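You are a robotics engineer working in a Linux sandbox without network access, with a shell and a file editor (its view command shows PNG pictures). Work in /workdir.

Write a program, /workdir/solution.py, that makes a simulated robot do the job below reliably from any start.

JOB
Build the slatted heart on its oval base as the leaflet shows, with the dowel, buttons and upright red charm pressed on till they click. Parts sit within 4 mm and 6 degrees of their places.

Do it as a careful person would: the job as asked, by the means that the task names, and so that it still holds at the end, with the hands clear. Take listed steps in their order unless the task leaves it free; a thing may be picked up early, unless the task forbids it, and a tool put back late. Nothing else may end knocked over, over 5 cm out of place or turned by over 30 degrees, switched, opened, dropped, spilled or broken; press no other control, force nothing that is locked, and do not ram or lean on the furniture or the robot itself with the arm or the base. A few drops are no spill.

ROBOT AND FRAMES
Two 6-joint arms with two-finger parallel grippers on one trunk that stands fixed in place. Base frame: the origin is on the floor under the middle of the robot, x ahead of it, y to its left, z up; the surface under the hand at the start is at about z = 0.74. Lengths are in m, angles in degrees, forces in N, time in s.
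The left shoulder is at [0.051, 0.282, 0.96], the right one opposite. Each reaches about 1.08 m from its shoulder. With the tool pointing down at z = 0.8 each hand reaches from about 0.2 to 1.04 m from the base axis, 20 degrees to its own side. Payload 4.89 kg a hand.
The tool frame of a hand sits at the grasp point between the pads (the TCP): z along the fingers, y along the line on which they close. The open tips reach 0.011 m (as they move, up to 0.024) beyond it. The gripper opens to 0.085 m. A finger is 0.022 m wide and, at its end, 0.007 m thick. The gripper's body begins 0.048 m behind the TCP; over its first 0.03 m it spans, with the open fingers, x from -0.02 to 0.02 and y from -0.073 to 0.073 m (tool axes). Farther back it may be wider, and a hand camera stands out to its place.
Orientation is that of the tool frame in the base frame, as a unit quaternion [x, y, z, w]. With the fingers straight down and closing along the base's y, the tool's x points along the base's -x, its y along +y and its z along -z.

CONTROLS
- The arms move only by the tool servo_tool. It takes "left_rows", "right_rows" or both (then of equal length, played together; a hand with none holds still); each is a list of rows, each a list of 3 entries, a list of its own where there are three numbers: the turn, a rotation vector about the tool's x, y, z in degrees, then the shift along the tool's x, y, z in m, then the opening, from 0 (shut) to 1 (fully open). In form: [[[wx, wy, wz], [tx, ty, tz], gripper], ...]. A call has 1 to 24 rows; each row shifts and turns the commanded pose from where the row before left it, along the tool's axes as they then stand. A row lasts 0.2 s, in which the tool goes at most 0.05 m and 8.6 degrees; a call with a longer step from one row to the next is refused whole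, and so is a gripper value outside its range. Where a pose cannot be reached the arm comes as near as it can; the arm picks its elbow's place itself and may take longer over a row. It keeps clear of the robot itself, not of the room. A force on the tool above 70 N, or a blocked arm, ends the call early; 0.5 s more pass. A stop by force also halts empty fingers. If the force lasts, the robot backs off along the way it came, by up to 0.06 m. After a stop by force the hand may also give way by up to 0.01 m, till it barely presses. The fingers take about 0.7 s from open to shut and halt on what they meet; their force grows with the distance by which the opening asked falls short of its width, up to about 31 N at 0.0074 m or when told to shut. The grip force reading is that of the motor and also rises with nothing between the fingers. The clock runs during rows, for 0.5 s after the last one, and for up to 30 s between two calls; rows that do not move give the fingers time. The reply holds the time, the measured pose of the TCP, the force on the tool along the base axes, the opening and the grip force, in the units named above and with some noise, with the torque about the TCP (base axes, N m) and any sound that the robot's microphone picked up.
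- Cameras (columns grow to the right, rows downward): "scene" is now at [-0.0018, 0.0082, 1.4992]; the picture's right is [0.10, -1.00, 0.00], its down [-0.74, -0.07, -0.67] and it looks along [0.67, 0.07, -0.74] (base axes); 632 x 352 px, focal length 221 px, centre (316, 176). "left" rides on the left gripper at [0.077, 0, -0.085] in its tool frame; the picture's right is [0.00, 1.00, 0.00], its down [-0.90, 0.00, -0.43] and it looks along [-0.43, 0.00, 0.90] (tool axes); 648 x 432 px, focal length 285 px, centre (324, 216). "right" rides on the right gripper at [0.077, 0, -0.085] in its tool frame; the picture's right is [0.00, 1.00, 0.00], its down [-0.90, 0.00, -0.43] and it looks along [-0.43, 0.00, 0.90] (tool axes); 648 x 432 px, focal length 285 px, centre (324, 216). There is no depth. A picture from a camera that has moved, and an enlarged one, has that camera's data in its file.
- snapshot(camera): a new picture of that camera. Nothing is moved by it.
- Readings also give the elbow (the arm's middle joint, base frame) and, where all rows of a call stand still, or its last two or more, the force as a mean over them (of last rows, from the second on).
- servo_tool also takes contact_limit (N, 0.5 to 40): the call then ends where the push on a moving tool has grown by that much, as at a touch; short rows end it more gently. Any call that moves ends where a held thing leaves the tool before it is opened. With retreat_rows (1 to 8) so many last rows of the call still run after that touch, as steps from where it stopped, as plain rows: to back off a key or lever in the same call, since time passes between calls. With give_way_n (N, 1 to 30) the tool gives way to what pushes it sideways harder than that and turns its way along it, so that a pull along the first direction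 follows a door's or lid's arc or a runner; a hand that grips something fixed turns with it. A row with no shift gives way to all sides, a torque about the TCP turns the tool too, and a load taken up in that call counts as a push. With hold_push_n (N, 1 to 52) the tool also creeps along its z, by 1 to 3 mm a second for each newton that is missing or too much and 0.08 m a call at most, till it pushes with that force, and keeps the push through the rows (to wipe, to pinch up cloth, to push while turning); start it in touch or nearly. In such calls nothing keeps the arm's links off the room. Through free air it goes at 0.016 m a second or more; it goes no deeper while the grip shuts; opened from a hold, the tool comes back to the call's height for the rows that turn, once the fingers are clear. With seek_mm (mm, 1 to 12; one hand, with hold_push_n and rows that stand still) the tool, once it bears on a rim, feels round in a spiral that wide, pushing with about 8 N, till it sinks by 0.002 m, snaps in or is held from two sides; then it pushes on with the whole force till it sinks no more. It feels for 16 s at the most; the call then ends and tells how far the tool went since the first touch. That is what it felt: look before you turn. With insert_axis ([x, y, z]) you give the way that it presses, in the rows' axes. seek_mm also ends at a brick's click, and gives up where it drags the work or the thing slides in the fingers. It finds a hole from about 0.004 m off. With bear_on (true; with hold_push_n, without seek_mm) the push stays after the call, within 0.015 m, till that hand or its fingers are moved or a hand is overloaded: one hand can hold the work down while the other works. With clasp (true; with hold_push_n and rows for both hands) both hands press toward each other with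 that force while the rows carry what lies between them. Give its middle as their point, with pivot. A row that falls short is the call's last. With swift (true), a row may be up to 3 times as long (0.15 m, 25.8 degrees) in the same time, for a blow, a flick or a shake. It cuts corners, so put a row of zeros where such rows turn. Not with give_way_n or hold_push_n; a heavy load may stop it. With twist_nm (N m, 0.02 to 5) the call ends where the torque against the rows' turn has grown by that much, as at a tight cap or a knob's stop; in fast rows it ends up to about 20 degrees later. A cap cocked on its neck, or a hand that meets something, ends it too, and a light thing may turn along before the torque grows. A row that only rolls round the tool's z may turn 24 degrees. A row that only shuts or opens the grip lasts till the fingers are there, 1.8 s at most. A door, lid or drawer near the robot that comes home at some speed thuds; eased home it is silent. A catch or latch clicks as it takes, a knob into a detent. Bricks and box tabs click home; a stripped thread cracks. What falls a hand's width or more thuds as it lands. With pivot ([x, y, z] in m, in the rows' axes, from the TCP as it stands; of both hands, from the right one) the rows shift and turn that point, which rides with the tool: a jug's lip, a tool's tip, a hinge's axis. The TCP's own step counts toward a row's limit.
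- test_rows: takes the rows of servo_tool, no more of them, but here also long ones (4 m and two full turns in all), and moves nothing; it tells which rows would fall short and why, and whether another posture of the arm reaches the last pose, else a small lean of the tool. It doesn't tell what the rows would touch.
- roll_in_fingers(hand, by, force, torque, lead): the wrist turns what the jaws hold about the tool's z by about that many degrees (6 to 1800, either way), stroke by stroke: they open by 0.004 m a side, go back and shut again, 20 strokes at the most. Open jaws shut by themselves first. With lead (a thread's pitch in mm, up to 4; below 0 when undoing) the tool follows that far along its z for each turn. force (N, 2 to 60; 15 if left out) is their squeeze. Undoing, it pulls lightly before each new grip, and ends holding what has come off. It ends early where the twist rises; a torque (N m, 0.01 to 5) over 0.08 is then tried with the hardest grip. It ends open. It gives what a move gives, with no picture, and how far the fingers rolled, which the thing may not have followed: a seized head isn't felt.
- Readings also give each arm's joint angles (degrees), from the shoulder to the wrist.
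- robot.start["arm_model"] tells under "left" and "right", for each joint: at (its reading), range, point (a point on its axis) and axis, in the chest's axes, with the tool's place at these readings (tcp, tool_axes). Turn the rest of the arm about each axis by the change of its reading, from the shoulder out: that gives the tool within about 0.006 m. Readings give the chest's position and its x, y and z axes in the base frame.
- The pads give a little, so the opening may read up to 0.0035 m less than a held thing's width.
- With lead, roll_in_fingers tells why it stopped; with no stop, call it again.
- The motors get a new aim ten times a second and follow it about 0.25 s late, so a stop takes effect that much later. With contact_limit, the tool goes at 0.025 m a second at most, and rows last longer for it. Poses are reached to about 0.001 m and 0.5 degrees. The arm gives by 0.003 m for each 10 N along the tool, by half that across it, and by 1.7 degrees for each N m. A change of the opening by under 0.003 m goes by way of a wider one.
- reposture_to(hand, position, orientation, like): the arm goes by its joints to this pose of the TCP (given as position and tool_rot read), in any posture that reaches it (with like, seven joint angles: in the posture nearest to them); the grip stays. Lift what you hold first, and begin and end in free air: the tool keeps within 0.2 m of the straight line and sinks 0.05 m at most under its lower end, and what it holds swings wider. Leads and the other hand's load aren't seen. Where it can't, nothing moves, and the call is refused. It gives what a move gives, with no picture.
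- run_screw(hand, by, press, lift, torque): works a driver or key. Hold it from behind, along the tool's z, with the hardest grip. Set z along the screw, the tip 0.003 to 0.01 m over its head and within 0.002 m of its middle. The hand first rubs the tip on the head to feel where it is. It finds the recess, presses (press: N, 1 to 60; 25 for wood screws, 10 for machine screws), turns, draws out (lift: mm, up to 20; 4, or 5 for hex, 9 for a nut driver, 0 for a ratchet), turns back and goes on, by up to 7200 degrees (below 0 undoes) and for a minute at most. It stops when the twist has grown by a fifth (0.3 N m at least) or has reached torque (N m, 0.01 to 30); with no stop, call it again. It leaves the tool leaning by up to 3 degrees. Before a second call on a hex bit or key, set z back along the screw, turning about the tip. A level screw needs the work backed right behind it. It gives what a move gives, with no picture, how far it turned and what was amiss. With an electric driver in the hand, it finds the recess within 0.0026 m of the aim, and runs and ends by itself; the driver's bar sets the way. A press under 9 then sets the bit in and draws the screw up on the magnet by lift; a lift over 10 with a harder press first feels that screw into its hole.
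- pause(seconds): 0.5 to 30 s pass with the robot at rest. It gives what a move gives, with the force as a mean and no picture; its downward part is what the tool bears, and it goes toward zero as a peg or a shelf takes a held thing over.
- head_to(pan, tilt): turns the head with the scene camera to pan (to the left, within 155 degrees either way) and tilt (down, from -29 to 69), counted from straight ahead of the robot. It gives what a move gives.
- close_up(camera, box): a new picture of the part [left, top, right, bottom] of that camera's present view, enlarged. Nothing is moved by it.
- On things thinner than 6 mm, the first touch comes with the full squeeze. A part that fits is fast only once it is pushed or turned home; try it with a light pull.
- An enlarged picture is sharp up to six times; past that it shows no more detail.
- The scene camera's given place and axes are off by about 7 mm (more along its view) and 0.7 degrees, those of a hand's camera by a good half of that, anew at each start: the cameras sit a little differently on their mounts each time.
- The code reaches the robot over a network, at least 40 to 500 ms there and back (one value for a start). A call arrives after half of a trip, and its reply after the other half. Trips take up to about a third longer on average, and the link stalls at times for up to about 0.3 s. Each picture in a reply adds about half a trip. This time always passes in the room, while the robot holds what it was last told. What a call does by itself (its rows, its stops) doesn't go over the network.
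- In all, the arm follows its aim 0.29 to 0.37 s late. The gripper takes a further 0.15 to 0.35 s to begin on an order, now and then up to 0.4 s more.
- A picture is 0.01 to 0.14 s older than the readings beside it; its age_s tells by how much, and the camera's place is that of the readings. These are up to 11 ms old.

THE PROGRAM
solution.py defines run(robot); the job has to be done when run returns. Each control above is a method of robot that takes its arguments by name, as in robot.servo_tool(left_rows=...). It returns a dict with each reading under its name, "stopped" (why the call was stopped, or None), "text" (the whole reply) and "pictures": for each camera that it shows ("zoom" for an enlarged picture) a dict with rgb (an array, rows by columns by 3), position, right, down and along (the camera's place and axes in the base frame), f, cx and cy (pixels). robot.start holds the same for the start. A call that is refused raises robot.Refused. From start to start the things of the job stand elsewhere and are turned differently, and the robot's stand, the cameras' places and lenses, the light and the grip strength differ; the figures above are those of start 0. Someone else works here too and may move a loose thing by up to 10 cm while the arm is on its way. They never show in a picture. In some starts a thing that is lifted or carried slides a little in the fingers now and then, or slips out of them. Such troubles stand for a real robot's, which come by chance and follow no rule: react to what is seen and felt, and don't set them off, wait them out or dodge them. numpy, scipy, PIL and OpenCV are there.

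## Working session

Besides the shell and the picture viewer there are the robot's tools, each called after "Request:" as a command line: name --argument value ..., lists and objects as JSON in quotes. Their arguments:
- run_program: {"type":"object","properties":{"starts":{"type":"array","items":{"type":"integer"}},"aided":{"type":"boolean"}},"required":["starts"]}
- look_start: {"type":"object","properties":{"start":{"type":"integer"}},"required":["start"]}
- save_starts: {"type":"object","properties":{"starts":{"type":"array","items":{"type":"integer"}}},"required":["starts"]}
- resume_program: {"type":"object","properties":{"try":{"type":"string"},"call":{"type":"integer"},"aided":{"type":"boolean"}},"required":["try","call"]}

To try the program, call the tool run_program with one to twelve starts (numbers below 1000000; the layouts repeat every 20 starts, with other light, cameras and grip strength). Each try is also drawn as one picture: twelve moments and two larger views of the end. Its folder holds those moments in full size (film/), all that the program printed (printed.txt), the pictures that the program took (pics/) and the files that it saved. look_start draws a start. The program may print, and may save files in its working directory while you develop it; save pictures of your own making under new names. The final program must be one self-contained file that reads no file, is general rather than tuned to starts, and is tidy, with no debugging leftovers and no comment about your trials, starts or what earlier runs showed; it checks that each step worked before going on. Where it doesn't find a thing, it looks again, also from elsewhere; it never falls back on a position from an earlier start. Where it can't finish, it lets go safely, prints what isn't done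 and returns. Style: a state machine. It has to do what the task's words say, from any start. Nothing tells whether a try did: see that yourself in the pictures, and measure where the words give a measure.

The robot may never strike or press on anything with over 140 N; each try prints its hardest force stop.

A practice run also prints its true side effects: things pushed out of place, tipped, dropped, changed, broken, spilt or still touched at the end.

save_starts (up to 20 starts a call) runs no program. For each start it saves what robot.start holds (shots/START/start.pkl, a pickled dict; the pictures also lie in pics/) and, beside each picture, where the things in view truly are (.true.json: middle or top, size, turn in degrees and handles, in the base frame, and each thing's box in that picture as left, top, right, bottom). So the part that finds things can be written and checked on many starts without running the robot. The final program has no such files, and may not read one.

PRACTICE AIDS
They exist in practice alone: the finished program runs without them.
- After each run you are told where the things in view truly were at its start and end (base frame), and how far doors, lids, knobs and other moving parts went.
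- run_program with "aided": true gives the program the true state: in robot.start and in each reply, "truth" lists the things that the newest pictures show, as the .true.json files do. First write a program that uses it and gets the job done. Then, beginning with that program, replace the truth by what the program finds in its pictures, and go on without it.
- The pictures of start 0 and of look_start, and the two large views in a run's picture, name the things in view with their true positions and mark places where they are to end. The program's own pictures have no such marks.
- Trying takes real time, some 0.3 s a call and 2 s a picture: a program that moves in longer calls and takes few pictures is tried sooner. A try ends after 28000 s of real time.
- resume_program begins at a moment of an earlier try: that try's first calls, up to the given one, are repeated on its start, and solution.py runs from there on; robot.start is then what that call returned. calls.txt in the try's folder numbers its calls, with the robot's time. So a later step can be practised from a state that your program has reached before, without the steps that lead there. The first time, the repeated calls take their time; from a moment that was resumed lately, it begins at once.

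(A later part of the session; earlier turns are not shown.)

```bash
cd /workdir; cat dev/src/37_spotting.py dev/src/38_scene.py
```

```text
# ----------------------------------------------- spotting things by their colour

def colour_masks(view, hidden):
    """Which pixels have which of the parts' colours, judged against the table's grey."""
    logs = np.log(cv2.GaussianBlur(view.rgb, (0, 0), 0.7) + 3)
    tint, light = logs[..., ::2] - logs[..., 1:2], logs.mean(2)
    bright = ~hidden & (light > np.percentile(light[~hidden], 30))
    samples = tint[bright][::29]
    closeness = np.exp(-(cdist(samples[::11], samples) / 0.025) ** 2)
    grey = np.average(samples, 0, closeness[np.argmax(closeness.sum(1) / (1 + 4 * length(samples[::11])))])
    red, blue = (tint - grey).transpose(2, 0, 1)
    around = cv2.medianBlur((40 * light).astype(np.uint8), 101) / 40
    level = np.median(light[bright & (length(tint - grey) < 0.04)])
    return {"green": (red < -0.055) & (blue < -0.05),
            "wood": (red - blue > 0.16) & (red > 0.03) & (red < 0.45),
            "red": red > 0.6,
            "blue": (blue - red > 0.33) & (red < -0.08),
            "purple": (red > 0.08) & (red < 0.6) & (blue > 0.27),
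            "black": (light < level - 0.7) & (np.abs(red) < 0.15) & (blue > -0.05) & (blue < 0.25),
            "white": (light > np.maximum(around, level - 0.04) + 0.14) & (np.abs(red) < 0.07) & (np.abs(blue) < 0.11)}


def silhouette(view, layers, pose=np.eye(4)):
    """How much of each pixel the layers cover."""
    canvas = (draw(view, layers, pose)[0] > 0).astype(np.float32)
    return cv2.resize(canvas, tuple(view.size), interpolation=cv2.INTER_AREA)


def best_match(view, signal, window, kind, poses):
    """Slides the kind's silhouettes over a window of the signal, which is 1 on its colour,
    -1 on others and 0 where unknown. Returns the best match's quality and pose."""
    best = (-1.0, None)
    corners = points_of(kind.layers)
    for pose in poses:
        pixels = view.project(apply(pose, corners))
        low, high = np.floor(pixels.min(0)).astype(int) - 4, np.ceil(pixels.max(0)).astype(int) + 5
        if (high - low > view.size).any():
            continue
        shape = silhouette(view.cropped(low, high), kind.layers, pose)
        kernel = shape - 0.8 * (cv2.dilate(shape, np.ones((7, 7))) - cv2.dilate(shape, np.ones((3, 3))))
        play = np.maximum(window[1] - window[0] - (high - low), 0) // 2 + 6 + (high - low) // 6
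        first = (window[0] + window[1] - (high - low)) // 2 - play
        part = cv2.warpAffine(signal, np.c_[np.eye(2), -first], tuple(high - low + 2 * play))
        _, score, _, at = cv2.minMaxLoc(cv2.matchTemplate(part, kernel, cv2.TM_CCORR))
        if score / np.abs(kernel).sum() > best[0]:
            middle = apply(pose, corners.mean(0))
            moved = view.on_level(view.project(middle) + first + at - low, middle[2])
            best = score / np.abs(kernel).sum(), shift(moved - middle) @ pose
    return best


def spot(view, mask, hidden, zone, kinds, level):
    """Explains the blobs of one colour that lie in the zone by things of these kinds."""
    signal = np.where(hidden, 0, np.where(mask, 1, -1)).astype(np.float32)
    labels = cv2.connectedComponents((mask & ~hidden).astype(np.uint8))[1]
    sizes = np.bincount(labels.ravel())
    inside = np.bincount(labels[zone], minlength=len(sizes))
    found = []
    for label in np.flatnonzero((inside >= np.maximum(12, 0.6 * sizes))[1:]) + 1:
        pixels = np.argwhere(labels == label)[:, ::-1]
        for kind in kinds:
            corners = apply(kind.rests[0], points_of(kind.layers))
            for _ in range(kind.count):
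                pixels = pixels[signal[tuple(pixels.T[::-1])] > 0]
                if len(pixels) < 12:
                    break
                middle = view.on_level(pixels.mean(0), TABLE + 5 + corners[:, 2].mean())
                lying = shift(-corners.mean(0) * (1, 1, 0)) @ kind.rests[0]
                poses = [flat(*middle[:2], level(kind, middle), yaw) @ lying for yaw in kind.headings(0, 6)]
                area = silhouette(view, kind.layers, poses[0]).sum()
                if view.depth(middle) < 100 or not 0.45 * area < len(pixels) < 6 * area:
                    break
                quality, pose = best_match(view, signal, (pixels.min(0), pixels.max(0)), kind, poses)
                if quality < (0.7 if kind.round else 0.55):
                    break
                signal[cv2.dilate(silhouette(view, kind.layers, pose), np.ones((3, 3))) > 0.1] = 0
                found.append(Thing(kind, pose, quality))
    return found


def find_trays(looks):
    """The trays that the pictures show, from right to left; a look is (view, cover)."""
    sights, spotted = [], []
    for view, cover in looks:
        hidden = cover[::2, ::2] > 0
        green = colour_masks(view, hidden)["green"].astype(np.uint8)
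        green = cv2.morphologyEx(cv2.morphologyEx(green, cv2.MORPH_OPEN, np.ones((3, 3))), cv2.MORPH_CLOSE, np.ones((9, 9)))
        cv2.drawContours(green, cv2.findContours(green, cv2.RETR_EXTERNAL, cv2.CHAIN_APPROX_SIMPLE)[0], -1, 1, -1)
        spotted += spot(view, green > 0, hidden, ~hidden, [TRAY], lambda kind, point: TABLE)
        painted = copy.copy(view)
        painted.rgb = np.dstack([60 * green] * 3).astype(np.float32)
        sights.append((painted, TRAY.layers, cover))
    trays = []
    for tray in sorted(spotted, key=lambda thing: -thing.quality):
        if all(length(place(tray.pose) - place(other.pose)) > 200 for other in trays):
            pose = fit(sights, tray.pose, (10, 10, 0.1, 0.1, 0.1, 4), reach=8).pose
            trays.append(Thing(TRAY, flat(*place(pose)[:2], TABLE, heading(pose) % 180 - 180)))
    return sorted(trays[:2], key=lambda tray: tray.pose[1, 3])


def find_leaflet(looks, middle):
    """Tries places for the leaflet behind the middle of the trays; returns the best fit."""
    corners = points_of(LEAFLET.layers)[[0, 1, 3, 2]]
    outline = np.vstack([np.linspace(a, b, 14)[1:-1] for a, b in sides_of(corners)])
    poses = np.array([flat(middle[0] + x, middle[1] + y, TABLE, yaw) for x in range(260, 440, 8)
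                      for y in range(-160, 161, 8) for yaw in range(-111, -68, 3)])
    points = [carried(poses, corners.mean(0) + (outline - corners.mean(0)) * grown) for grown in (0.975, 1.025)]
    worth = np.zeros(len(poses))
    for view, cover in looks:
        light = np.log(cv2.GaussianBlur(view.rgb.mean(2), (0, 0), 1.5) + 3)
        light[cover[::2, ::2] > 0] = light[[0, -1]] = light[:, [0, -1]] = np.nan
        inner, outer = (pick_out(light, view.project(ring)) for ring in points)
        worth += np.nansum(np.clip(inner - outer, -0.1, 0.15), 1)
    sights = [(view, LEAFLET.layers, cover) for view, cover in looks]
    return max((fit(sights, poses[k], (20, 20, 0.1, 0.1, 0.1, 4), reach=10) for k in np.argsort(-worth)[:12:4]),
               key=lambda found: found.support)


# ------------------------------------------------------ what is known of the table

class Scene:
    """The trays, the leaflet, the loose parts and the parts that are built in."""

    def __init__(self, trays, leaflet):
        self.trays, self.leaflet = trays, Thing(LEAFLET, leaflet)
        self.rails = Thing(RAILS, trays[1].pose)
        self.loose, self.built, self.dowel_in_holder = [], [], True
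        corners = np.vstack([points_of(tray.layers()) for tray in trays])
        self.low, self.high = corners.min(0)[:2], corners.max(0)[:2]
        self.zone = np.array([self.low - (25, 230), self.high + (190, 110)])
        self.walls = [box((-500, 2000), (-2000, min(-610, self.low[1] - 270)), (0, 2000)),
                      box((leaflet[0, 3] + 170, 2000), (-2000, 2000), (0, 2000))]

    def all(self, kind):
        return [thing for thing in self.loose if thing.kind is kind]

    def find_built(self, kind):
        return next((thing for thing in self.built if thing.kind is kind), None)

    @property
    def stand(self):
        return self.find_built(STAND) or self.all(STAND)[0]

    def host(self, seat):
        return self.find_built(seat.host) or self.all(seat.host)[0]

    def riders(self, host):
        """The host and the parts that move with it."""
        if host not in self.built:
            return [host]
        return self.built if host.kind is STAND else self.built[self.built.index(self.find_built(FRAME)):]

    def displace(self, host, pose):
        change = pose @ inverse(host.pose)
        for thing in self.riders(host):
            thing.pose = change @ thing.pose

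    @staticmethod
    def shown(things, trusted):
        """The layers of parts that are built together, seen from the front. Slats and beads
        have some play, so their outlines count only if they are named as trusted."""
        layers = []
        for thing in things:
            layers += thing.layers(thing in trusted or thing.kind is BUTTON and trusted[0].kind is FRAME)
            if thing.kind in SLATS:
                layers.append(PEG_ENDS.moved(thing.pose, trusted[0].kind is FRAME))
        return layers

    def build_in(self, seat):
        host = self.host(seat)
        if seat.kind is DOWEL:
            host.kind = STAND
        else:
            self.built.append(Thing(seat.kind, host.pose @ seat.pose))

    def forget(self, thing):
        standing_dowel = thing.kind in (DOWEL, HOLDER) and self.dowel_in_holder
        gone = self.all(DOWEL) + self.all(HOLDER) if standing_dowel else [thing]
        self.loose = [other for other in self.loose if other not in gone or other.kind is STAND]

    def without(self, thing):
        return self.with_heart(self.built, [other for other in self.loose if other is not thing])

    def with_heart(self, built, loose):
        """The same table with other parts on it, for planning ahead."""
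        other = copy.copy(self)
        other.built, other.loose = built, loose
        return other

    def level(self, kind, point):
        """The height of what a thing of this kind would lie on there."""
        for tray in self.trays:
            if (np.abs(apply(inverse(tray.pose), point)[:2]) < (137, 157)).all():
                return TABLE + (13 if tray is self.trays[1] and kind in (*SLATS, FRAME) else 5)
        if self.built and kind in SMALL_PARTS and length(apply(inverse(self.stand.pose), point)[:2] / (79, 55)) < 1:
            return TABLE + 19
        return TABLE

    def obstacles(self, without=()):
        things = [*self.trays, self.rails, self.leaflet, *self.loose, *self.built]
        return self.walls + [piece for thing in things if thing not in without for piece in thing.boxes()]

    @staticmethod
    def covers(view, things, above=0.0):
        """Where the things show, as far as they reach above this height."""
        layers = [layer for thing in things for layer in thing.layers() if points_of([layer])[:, 2].max() > above]
        return cv2.dilate(silhouette(view, layers), np.ones((5, 5))) > 0.2

    def update(self, view, cover):
        """Takes in a picture from above: drops what is plainly gone, adds what shows."""
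        masks = colour_masks(view, cover[::2, ::2] > 0)
        hidden = (cover[::2, ::2] > 0) | self.covers(view, [self.leaflet, *self.built], TABLE + 25)
        masks["black"] &= ~self.covers(view, self.built + self.all(STAND))
        ground = view.on_level(np.indices(view.size).T, TABLE + 10)
        zone = ((ground[..., :2] > self.zone[0]) & (ground[..., :2] < self.zone[1])).all(2)
        zone &= (length(ground - place(view.camera)) < 760) & (view.depth(ground) > 0)
        clear = zone & ~hidden & ~self.covers(view, self.all(DOWEL) if self.dowel_in_holder else [])
        clear[:12] = clear[-12:] = clear[:, :12] = clear[:, -12:] = False
        glare = (view.rgb.min(2) > 248)[zone].mean() > 0.3 if zone.any() else True
        for thing in [thing for thing in self.loose if thing.kind is not STAND and not glare]:
            shape = silhouette(view, thing.layers()) > 0.6
            if shape.any() and clear[shape].mean() > 0.9 and masks[thing.kind.colour][shape].mean() < 0.25:
                self.forget(thing)
        for kinds in ((BASE, BLACK, DOWEL), (WHITE,), (BLUE,), (PURPLE,), (CHARM,), (FRAME, HOLDER), (BEAD, BUTTON)):
            if FRAME in kinds:
                hidden |= self.covers(view, [self.rails, *self.all(PURPLE)]) | masks["black"]
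            if BEAD in kinds:
                hidden |= self.covers(view, self.all(FRAME) + self.all(HOLDER))
            wanted = [kind for kind in kinds if self.still_needed(kind) and not (kind is DOWEL and self.dowel_in_holder)]
            for thing in spot(view, masks[kinds[0].colour], hidden, zone, wanted, self.level):
                self.add(thing)

    def still_needed(self, kind):
        if kind in (BASE, DOWEL) and self.all(STAND) + self.built:
            return 0
        return kind.count - sum(thing.kind is kind for thing in self.built)

    def lacks(self, kind):
        return len(self.all(kind)) < self.still_needed(kind)

    def add(self, thing):
        """Notes a sighting, unless a larger or better one stands for the same thing."""
        def overlap(small, large):
            return min(piece.distance(small.middle) for piece in large.boxes()) < 4

        rivals = [other for other in self.loose if other.kind is thing.kind and thing.kind.count == 1
                  or other.kind.colour == thing.kind.colour and (overlap(thing, other) or overlap(other, thing))]
        if any((rival.kind.round, -rival.quality) <= (thing.kind.round, -thing.quality) for rival in rivals):
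            return
        known = next((rival for rival in rivals if rival.kind is thing.kind), thing)
        known.pose, known.quality = thing.pose, thing.quality
        self.loose = [other for other in self.loose if other not in rivals] + [known]
        if known.kind is HOLDER and self.dowel_in_holder:
            self.loose = [other for other in self.loose if other.kind is not DOWEL] + [Thing(DOWEL, known.pose)]

    def spot_stand(self, view, cover):
        """Looks for the stand's base anywhere near its last place."""
        stand = self.stand
        hidden = cover[::2, ::2] > 0
        masks = colour_masks(view, hidden)
        hidden |= masks["wood"] | masks["white"] | masks["blue"] | masks["purple"]
        zone = length(view.on_level(np.indices(view.size).T, TABLE + 10) - place(stand.pose)) < 240
        found = spot(view, masks["black"], hidden, zone, [BASE], lambda kind, point: TABLE)
        if found:
            pose = max(found, key=lambda thing: thing.quality).pose
            self.displace(stand, pose @ turn(Z, 180 * (abs(wrap(heading(pose) - heading(stand.pose))) > 90)))
```

```bash
cd /workdir; cat dev/src/39_planner.py dev/src/40_arm.py
```

```text
# ------------------------------------------------------------------- planning

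APPROACH, LOOK_GAP = 60.0, 40.0
PARKED = {hand: joints_for(hand, downward((380, y, 1190), 180, 0))[0] for hand, y in zip(HANDS, (400, -400))}
OTHER = dict(zip(HANDS, HANDS[::-1]))


def arm_balls(hand, joints, gap):
    """A whole arm as balls (x, y, z, radius) in the base frame."""
    poses, links = forward(hand, joints)
    tool = np.vstack([hand_balls(gap), finger_balls(gap)[::3]])
    return np.c_[np.vstack([links[0], carried(poses, tool)[0]]), np.r_[LINK_RADII, tool[:, 3]]]


@dataclass
class Stroke:
    """A checked straight way of the tool: its pose at the work and the posture to begin in."""
    pose: np.ndarray
    joints: np.ndarray
    cost: float
    gap: float


@dataclass
class Plan:
    thing: Thing
    hand: str
    grip: Grip
    stroke: Stroke
    cost: float


def best_stroke(space, poses, way, fingers_meet, postures=(False,), like=None, limit=np.inf):
    """Of some tool poses, the one whose way is free and the easiest to reach, or None."""
    like = PARKED[space.hand] if like is None else like
    ways = np.array([way(pose) for pose in poses])
    options = []
    for flipped in postures:
        joints = joints_for(space.hand, ways, flipped).reshape(len(ways), -1, 6)
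        effort = length((joints[:, 0] - like) * JOINT_COST) / 30 + 5 * flipped
        effort += np.maximum(np.abs(joints[..., 5]).max(1) - 155, 0) / 3 + np.maximum(28 - joints[..., 2].min(1), 0) / 2
        smooth = np.abs(np.diff(joints, axis=1)).max((1, 2)) < 40
        options += [(effort[k], poses[k], joints[k]) for k in np.flatnonzero(smooth)]
    best = None
    for effort, pose, joints in sorted(options, key=lambda option: option[0]):
        if effort >= (best.cost if best else limit):
            break
        room = space.room(joints, fingers_meet).min()
        cost = effort + 2.5 * max(0, 5 - room)
        if room > 0.3 and cost < (best.cost if best else limit):
            best = Stroke(pose, joints[0], cost, space.gap)
    return best


def pick_way(pose):
    return [pose @ shift(0, 0, -back) for back in (APPROACH, 35, 18, 7, 0)] + [shift(0, 0, up) @ pose for up in (25, APPROACH)]


def put_way(pose):
    return pick_way(pose)[::-1]


class Planner:
    """Finds strokes for one arm among the scene's things, the other arm standing as given."""

    def __init__(self, scene, hand, other_arm=None):
        self.scene, self.hand = scene, hand
        self.other_arm = arm_balls(OTHER[hand], PARKED[OTHER[hand]], FULL_GAP) if other_arm is None else other_arm

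    def space(self, gap, without=(), load=()):
        return Space(self.hand, gap, self.scene.obstacles(without), self.other_arm, load)

    def at_table(self, thing, poses, width, way, like=None, limit=np.inf):
        """The best stroke to take a thing from where it lies, or to leave it there."""
        level = self.scene.level(BUTTON, place(thing.pose))
        tips = finger_balls(width)
        poses = [pose for pose in poses if (apply(pose, tips[:, :3])[:, 2] - tips[:, 3]).min() > level + 0.2]
        best = None
        for spare, penalty in ((11, 0), (6, 5)) if poses else ():
            space = self.space(min(width + spare, FULL_GAP), [thing])
            standing_up = [piece for piece in space.boxes if piece.top > level + 1]
            found = best_stroke(space, poses, way, standing_up, like=like, limit=(best.cost if best else limit) - penalty)
            if found:
                best, best.cost = found, found.cost + penalty
        return best

    def pick(self, thing, grip, like=None, limit=np.inf):
        poses = [thing.pose @ spin @ grip.pose for spin in thing.kind.spins]
        return self.at_table(thing, poses, grip.width, pick_way, like, limit)

    def put(self, thing, hold, width):
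        """The best stroke to lay a thing down; a slanted grip lets go a little above the face."""
        poses = [thing.pose @ spin @ inverse(hold) for spin in thing.kind.spins]
        return (self.at_table(thing, poses, width, put_way)
                or self.at_table(thing, [shift(0, 0, 4.5) @ pose for pose in poses], width, put_way))

    def drag(self, thing, offset):
        """The best stroke to press the shut fingers on a thing and draw it along."""
        def way(pose):
            return [shift(0, 0, up) @ shift(share * offset) @ pose
                    for share, up in ((0, APPROACH), (0, 20), (0, 0), (0.5, 0), (1, 0), (1, APPROACH))]

        top = np.r_[thing.middle[:2], thing.boxes()[0].top]
        poses = [grip(top + Z * abs(tilt) / 6, side, tilt, 0).pose for side in range(0, 360, 30) for tilt in (0, -15, 15, 30)]
        space = self.space(0, [thing])
        return best_stroke(space, poses, way, [piece for piece in space.boxes if piece.top > top[2] - 2])

    def mount(self, seat, hold, width, like=None):
        """The best stroke that brings a part, held like this, to its seat."""
        seated = self.scene.host(seat).pose @ seat.pose
        outward = seated[:3, :3] @ seat.axis
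        last = DEEP_GRIP + SLAT + 3 if seat.kind in SLATS else 0

        def way(pose):
            ahead = [shift(out * outward) @ pose for out in np.linspace(seat.travel + LOOK_GAP, last, 6)]
            return ahead + [ahead[-1] @ shift(0, 0, -back) for back in (25, APPROACH)]

        poses = [seated @ spin @ inverse(hold) for spin in seat.kind.spins]
        space = self.space(width + 7)
        passed = self.scene.obstacles([self.scene.host(seat)]) if seat.kind is BEAD else space.boxes
        return best_stroke(space, poses, way, passed, (False, True), like)

    def steady(self):
        """The best stroke to take hold of the frame from behind."""
        frame = self.scene.find_built(FRAME)
        ideal = self.scene.stand.pose @ FRAME_SEAT.pose
        space = self.space(FULL_GAP - 3, [frame])
        found = []
        for grip in STEADYING_GRIPS:
            stroke = best_stroke(space, [ideal @ grip.pose], lambda pose: pick_way(pose)[:5], [])
            found += [(stroke.cost + grip.cost, stroke)] if stroke else []
        return min(found, key=lambda option: option[0])[1] if found else None

    def mountable(self, seat):
        """The grips with which the part can be mounted, each with that stroke, best first."""
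        pairs = [(grip, self.mount(seat, inverse(grip.pose), grip.width)) for grip in seat.kind.grips]
        return sorted((pair for pair in pairs if pair[1]), key=lambda pair: pair[0].cost + pair[1].cost)

    def fetch(self, thing, mountable, like=None):
        """The best plan to pick a thing up with one of these grips, or None."""
        best = None
        for grip, mount in mountable:
            spent = grip.cost + mount.cost
            stroke = self.pick(thing, grip, like, best.cost - spent if best else np.inf)
            if stroke:
                best = Plan(thing, self.hand, grip, stroke, spent + stroke.cost)
        return best

    def look_at(self, point, distance, directions):
        """A free posture from which the camera sees the point, from the first direction that has one."""
        space = self.space(FULL_GAP)
        for side, tilt in directions:
            ray = place(NOMINAL_MOUNT) + distance * turn(Y, -12)[:3, 2]
            joints = joints_for(self.hand, downward(point, side, tilt) @ shift(-ray))[0]
            if not np.isnan(joints).any() and joints[2] > 20 and space.room(joints)[0] > 15:
                return joints
        return None


def planner_for(scene, hand, seat):
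    """The planner for mounting a part with this hand, the other steadying the frame if need be."""
    if not seat.in_front:
        return Planner(scene, hand)
    hold = Planner(scene, OTHER[hand]).steady()
    return hold and Planner(scene, hand, arm_balls(OTHER[hand], joints_for(OTHER[hand], hold.pose)[0], 68))


class Prospects:
    """The ways in which the hands could fetch and mount the part for one seat."""

    def __init__(self, scene, seat):
        self.scene, self.seat, self.known = scene, seat, {}

    def grips(self, hand):
        if hand not in self.known:
            planner = planner_for(self.scene, hand, self.seat)
            self.known[hand] = planner, planner.mountable(self.seat) if planner else []
        return self.known[hand]

    def best(self, things, first_hand=None, enough=np.inf):
        """The best plan for any of the things; the second hand counts if the first has none that is easy enough."""
        first_hand = first_hand or ("left" if self.seat.kind in SLATS else "right")
        found = []
        for penalty, hand in ((0, first_hand), (5, OTHER[first_hand])):
            planner, options = self.grips(hand)
            plans = [planner.fetch(thing, options) for thing in things] if options else []
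            found += [(plan.cost + penalty - 5 * plan.thing.quality, plan) for plan in plans if plan]
            if found and min(cost for cost, _ in found) < enough:
                break
        return min(found, key=lambda option: option[0])[1] if found else None


def workable(scene, site):
    """Whether the arms can do the hardest steps on a heart that stands near this site."""
    for number, hand, drift in ((5, "left", (14, 6)), (16, "right", (-6, -6)), (17, "right", (14, -6)), (4, "right", (0, 0)),
                                (8, "left", (-6, 6)), (9, "right", (14, -6)), (15, "right", (0, 0))):
        seat = LEAFLET_ORDER[number]
        planner = planner_for(scene.with_heart(finished_heart(shift(*drift, 0) @ site)[:number], []), hand, seat)
        if not planner or not any(planner.mount(seat, inverse(grip.pose), grip.width) for grip in seat.kind.grips):
            return False
    return True


def choose_site(scene, stand):
    """A pose for the stand between the trays, its heart facing the robot."""
    stuck = [thing for thing in scene.loose if thing.handled >= 2 and thing is not stand]
    fixed = [piece for thing in (*scene.trays, scene.leaflet, *stuck) for piece in thing.boxes()]
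    others = np.array([place(thing.pose) for thing in scene.loose if thing is not stand])
    outline = oval(0, 3)
    sites = np.array([flat(x, y, TABLE, yaw) for x in np.arange(scene.low[0] + 40, scene.high[0] - 40, 15)
                      for y in np.arange(*(tray.pose[1, 3] for tray in scene.trays), 8) for yaw in range(-110, -69, 10)])
    room = room_around(carried(sites, outline), np.zeros(len(outline)), fixed)
    crowd = np.clip(3 - cdist(sites[:, :3, 3], others) / 55, 0, 1).sum(1)
    ideal = max(550, scene.low[0] + 120)
    costs = [abs(site[0, 3] - ideal) / 18 + abs(heading(site) + 90) / 5 for site in sites] + crowd + np.maximum(25 - room, 0) / 3
    for k in [k for k in np.argsort(costs) if room[k] > 7][:150:3]:
        if workable(scene, sites[k]):
            return sites[k]
    raise Trouble("there is no room to build between the trays")


def outline_of(thing):
    return np.vstack([piece.balls() for piece in thing.boxes()])


def room_for(thing, boxes):
    outline = outline_of(thing)
    return room_around(outline[None, :, :3], outline[:, 3], boxes)[0]


def in_the_way(scene, site):
    """The loose parts that lie on this site, or could not be fetched in their turn for the stand on it."""
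    whole = finished_heart(site)
    loose = [thing for thing in scene.loose if thing.kind is not STAND]
    for kind in (*SLATS, FRAME, CHARM, BEAD, BUTTON):
        step = max(k for k, seat in enumerate(LEAFLET_ORDER) if seat.kind is kind)
        prospects = Prospects(scene.with_heart(whole[:step], loose), LEAFLET_ORDER[step])
        for thing in scene.all(kind):
            if thing.handled < 2 and length(place(thing.pose) - place(site)) < 280:
                if room_for(thing, whole[0].boxes()) < 14 or not prospects.best([thing]):
                    yield thing, prospects


def ways_out(scene, thing):
    """Offsets by which a thing can slide to where it has more room, the shortest first."""
    level = scene.level(thing.kind, place(thing.pose))
    boxes = [piece for piece in scene.obstacles([thing]) if piece.top > level + 1]
    scant = min(room_for(thing, boxes), 2) - 0.5
    for distance in (20, 35, 55, 80):
        ways = [(offset, [room_for(Thing(thing.kind, shift(share * offset) @ thing.pose), boxes)
                          for share in np.linspace(0, 1, distance // 6 + 1)])
                for offset in at_height(circle(distance, count=16), 0)]
        for offset, rooms in sorted(ways, key=lambda way: -way[1][-1]):
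            if min(rooms) > scant and thing.middle[0] + offset[0] > scene.low[0]:
                yield offset


def free_spots(scene, thing, rest=0):
    """Poses in which the thing could lie well clear of everything, the handiest first."""
    kind = thing.kind
    outline = outline_of(Thing(kind, np.eye(4)))
    handy = place(scene.trays[kind in SLATS].pose) * (1, 0.8, 1) - (40, 0, 0)
    handy[0] = np.clip(handy[0], 480, 680)
    spots = [flat(x, y, scene.level(kind, (x, y, TABLE)), yaw - 90)
             for x in np.arange(scene.low[0] + 15, scene.high[0], 30) for y in np.arange(scene.low[1] - 80, scene.high[1], 30)
             for yaw in kind.headings(rest, 45)]
    spots.sort(key=lambda spot: length(place(spot) - handy) + length(place(spot) - place(thing.pose)) / 2
               + abs(wrap(heading(spot) + 90)) / 4)
    levels = np.array([spot[2, 3] for spot in spots])
    spots = np.array(spots) @ kind.rests[rest]
    points = carried(spots, outline)
    room = np.zeros(len(spots))
    for level in np.unique(levels):
        room[levels == level] = room_around(points[levels == level], outline[:, 3],
                                            [piece for piece in scene.obstacles([thing]) if piece.top > level + 1])
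    room[points[..., 0].min(1) < scene.low[0] - 10] = 0
    return [*spots[room > 26], *spots[(room > 12) & (room <= 26)]]


# ----------------------------------------------------------- moving an arm

FELL_SHORT = "the arm fell short of its aim"


class Arm:
    """One arm with its gripper and camera. It remembers the pose that it was last told."""

    def __init__(self, link, hand):
        self.link, self.hand = link, hand
        self.aim = self.pose
        self.opening = min(self.gap, FULL_GAP)
        self.mount = NOMINAL_MOUNT
        self.held, self.hold, self.width, self.held_gap = None, None, None, None

    def reading(self, name):
        return self.link.last[f"{self.hand}_{name}"]

    @property
    def pose(self):
        pose = shift(1000 * np.array(self.reading("position")))
        pose[:3, :3] = Rotation.from_quat(self.reading("tool_rot")).as_matrix()
        return pose

    @property
    def joints(self):
        return np.delete(self.reading("joint angles"), 2)

    @property
    def gap(self):
        return 1000 * self.reading("finger_gap")

    @property
    def force(self):
        return np.array(self.link.last.get(f"{self.hand}_mean force") or self.reading("wrist_force"))

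    def balls(self):
        return arm_balls(self.hand, self.joints, self.gap)

    def follow(self, poses, still=0, **options):
        """Plays the poses as rows; returns why the robot stopped early, or None."""
        poses = list(poses)
        poses += [poses[-1] if poses else self.aim] * still
        for first in range(0, len(poses), 24):
            rows = []
            for pose in poses[first:first + 24]:
                step = difference(self.aim, pose)
                rows.append([step[3:].round(5).tolist(), (step[:3] / 1000).round(7).tolist(),
                             float(self.opening / FULL_GAP)])
                self.aim = pose
            reply = self.link.call("servo_tool", **{f"{self.hand}_rows": rows}, **options)
            astray = difference(self.aim, self.pose)
            fell_short = length(astray[:3]) > 15 or length(astray[3:]) > 6
            if fell_short or "hold_push_n" in options:
                self.aim = self.pose
            if reply["stopped"] or fell_short:
                return reply["stopped"] or FELL_SHORT
        return None

    def slide(self, goal, step=45.0, still=0, **options):
        return self.follow(straight(self.aim, goal, step), still, **options)

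    def lift(self, rise, step=30.0):
        return self.slide(shift(0, 0, rise) @ self.aim, step)

    def set_gap(self, gap):
        self.opening = float(np.clip(gap, 0, FULL_GAP))
        self.follow([], still=1)

    def settle(self, goal, within=0.4, free=None):
        """Corrects the pose by the readings; the direction named free does not count."""
        for _ in range(4):
            miss = place(goal) - place(self.pose)
            if free is not None:
                miss -= free * (miss @ free)
            if length(miss) < within and length(difference(self.pose, goal)[3:]) < 0.5:
                break
            self.aim = self.pose
            self.slide(goal, still=1)
        self.aim = self.pose

    def feel(self, goal, limit, step):
        """Creeps toward the goal till something pushes back; returns how far it fell short."""
        ahead = unit(place(goal) - place(self.aim))
        self.slide(goal, step, contact_limit=limit)
        return (place(goal) - place(self.pose)) @ ahead

    def seek(self, outward):
        """Bears on what is ahead and feels round for the way in."""
        self.follow([], still=3, hold_push_n=8, seek_mm=3, insert_axis=(-outward @ self.aim[:3, :3]).tolist())

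    def press(self, outward, force):
        """Pushes on in small steps till something clicks or holds with this force."""
        clicks = self.link.clicks
        for _ in range(12):
            self.slide(shift(-1.3 * outward) @ self.aim, 1, still=3)
            if self.link.clicks > clicks or self.force @ outward > force:
                break

    def take(self, kind, hold, grip):
        """Notes what the fingers have shut on; they centre it and square it up."""
        nearest = min((hold @ spin for spin in kind.spins),
                      key=lambda pose: length(difference(pose, inverse(grip.pose))[3:]))
        slip = difference(np.eye(4), nearest @ grip.pose) * (1, 0, 1, 0, 1, 0)
        self.held, self.hold = kind, nudge(slip) @ inverse(grip.pose)
        self.width, self.held_gap = grip.width, self.gap

    def travel(self, path, pace=1.0):
        """Goes through the postures; returns why the robot stopped early, or None."""
        joints = np.vstack([np.linspace(a, b, 2 + int(np.abs(b - a).max() * 2))
                            for a, b in zip(path, path[1:])])
        poses = forward(self.hand, joints)[0]
        bent = np.abs(joints[:, 4]) > WRIST_STRAIGHT
        bent[[0, -1]] = True
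        rows, last = [], 0
        for k in np.flatnonzero(bent)[1:]:
            if not bent[k - 1]:
                stopped = self.follow(rows) or self.swing_wrist(poses[k], joints[k])
                if stopped:
                    return stopped
                rows, last = [], k
                continue
            step = difference(poses[last], poses[k])
            share = max(length(step[:3]) / 36, length(step[3:]) / 6.5,
                        np.abs(joints[k] - joints[last]).max() / 9)
            if share > pace or k == len(joints) - 1 or not bent[k + 1]:
                rows += straight(rows[-1] if rows else self.aim, poses[k], 48, 8.4)
                last = k
        return self.follow(rows, still=1)

    def swing_wrist(self, pose, joints):
        """Takes the wrist through its straight position, which rows cannot do."""
        reply = self.link.call(
            "reposture_to", hand=self.hand, position=(place(pose) / 1000).tolist(),
            orientation=Rotation.from_matrix(pose[:3, :3]).as_quat().tolist(),
            like=np.insert(joints, 2, 0).tolist())
        self.aim = self.pose if reply["stopped"] else pose
        return reply["stopped"]

    def view(self, points=None, border=0.0):
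        """A picture from the hand's camera, enlarged to the points if there are any."""
        if points is None:
            picture = self.link.picture("snapshot", self.hand, camera=self.hand)
        else:
            window = window_around(self.pose @ self.mount, self.link.lens[self.hand], points, border)
            picture = self.link.picture("close_up", "zoom", camera=self.hand, box=window)
        axes = np.array([picture["right"], picture["down"], picture["along"]]).T
        tool = self.pose
        tool[:3, :3] = Rotation.from_matrix(axes).as_matrix() @ NOMINAL_MOUNT[:3, :3].T
        return View(picture, tool, self.mount, self.gap)

    def calibrate(self):
        """Finds how the camera sits on the hand from the look of its own fingers."""
        sights = []
        for gap in (17, 50, FULL_GAP):
            self.set_gap(gap)
            self.follow([], still=1)
            view = self.view(apply(self.pose, [(11, -50, -25), (11, 50, -25), (11, 0, 26), (10, 0, -54)]), 9)
            view.camera = NOMINAL_MOUNT
            sights.append((view, gripper_edges(view.gap), None))
        best = max((fit(sights, shift(depth * NOMINAL_MOUNT[:3, 2]), (5, 5, 5, 0.4, 0.4, 0.4), search=8)
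                    for depth in (-7, -2, 2, 7)), key=lambda found: found.support)
        if best.support > 0.75:
            self.mount = inverse(best.pose) @ NOMINAL_MOUNT
        return best.support > 0.75


class Link:
    """The connection to the robot: its newest readings and the clicks that it has heard."""

    def __init__(self, robot):
        self.robot, self.last, self.clicks = robot, robot.start, 0
        self.lens = {hand: robot.start["pictures"][hand] for hand in HANDS}
        self.arms = {hand: Arm(self, hand) for hand in HANDS}

    def call(self, control, **arguments):
        try:
            self.last = getattr(self.robot, control)(**arguments)
        except self.robot.Refused as refusal:
            raise Trouble(f"{control} was refused: {refusal}") from refusal
        self.clicks += "snap" in str(self.last.get("heard", ""))
        if self.last["stopped"]:
            for arm in self.arms.values():
                arm.aim = arm.pose
        return self.last

    def picture(self, control, name, **arguments):
        return getattr(self.robot, control)(**arguments)["pictures"][name]
```

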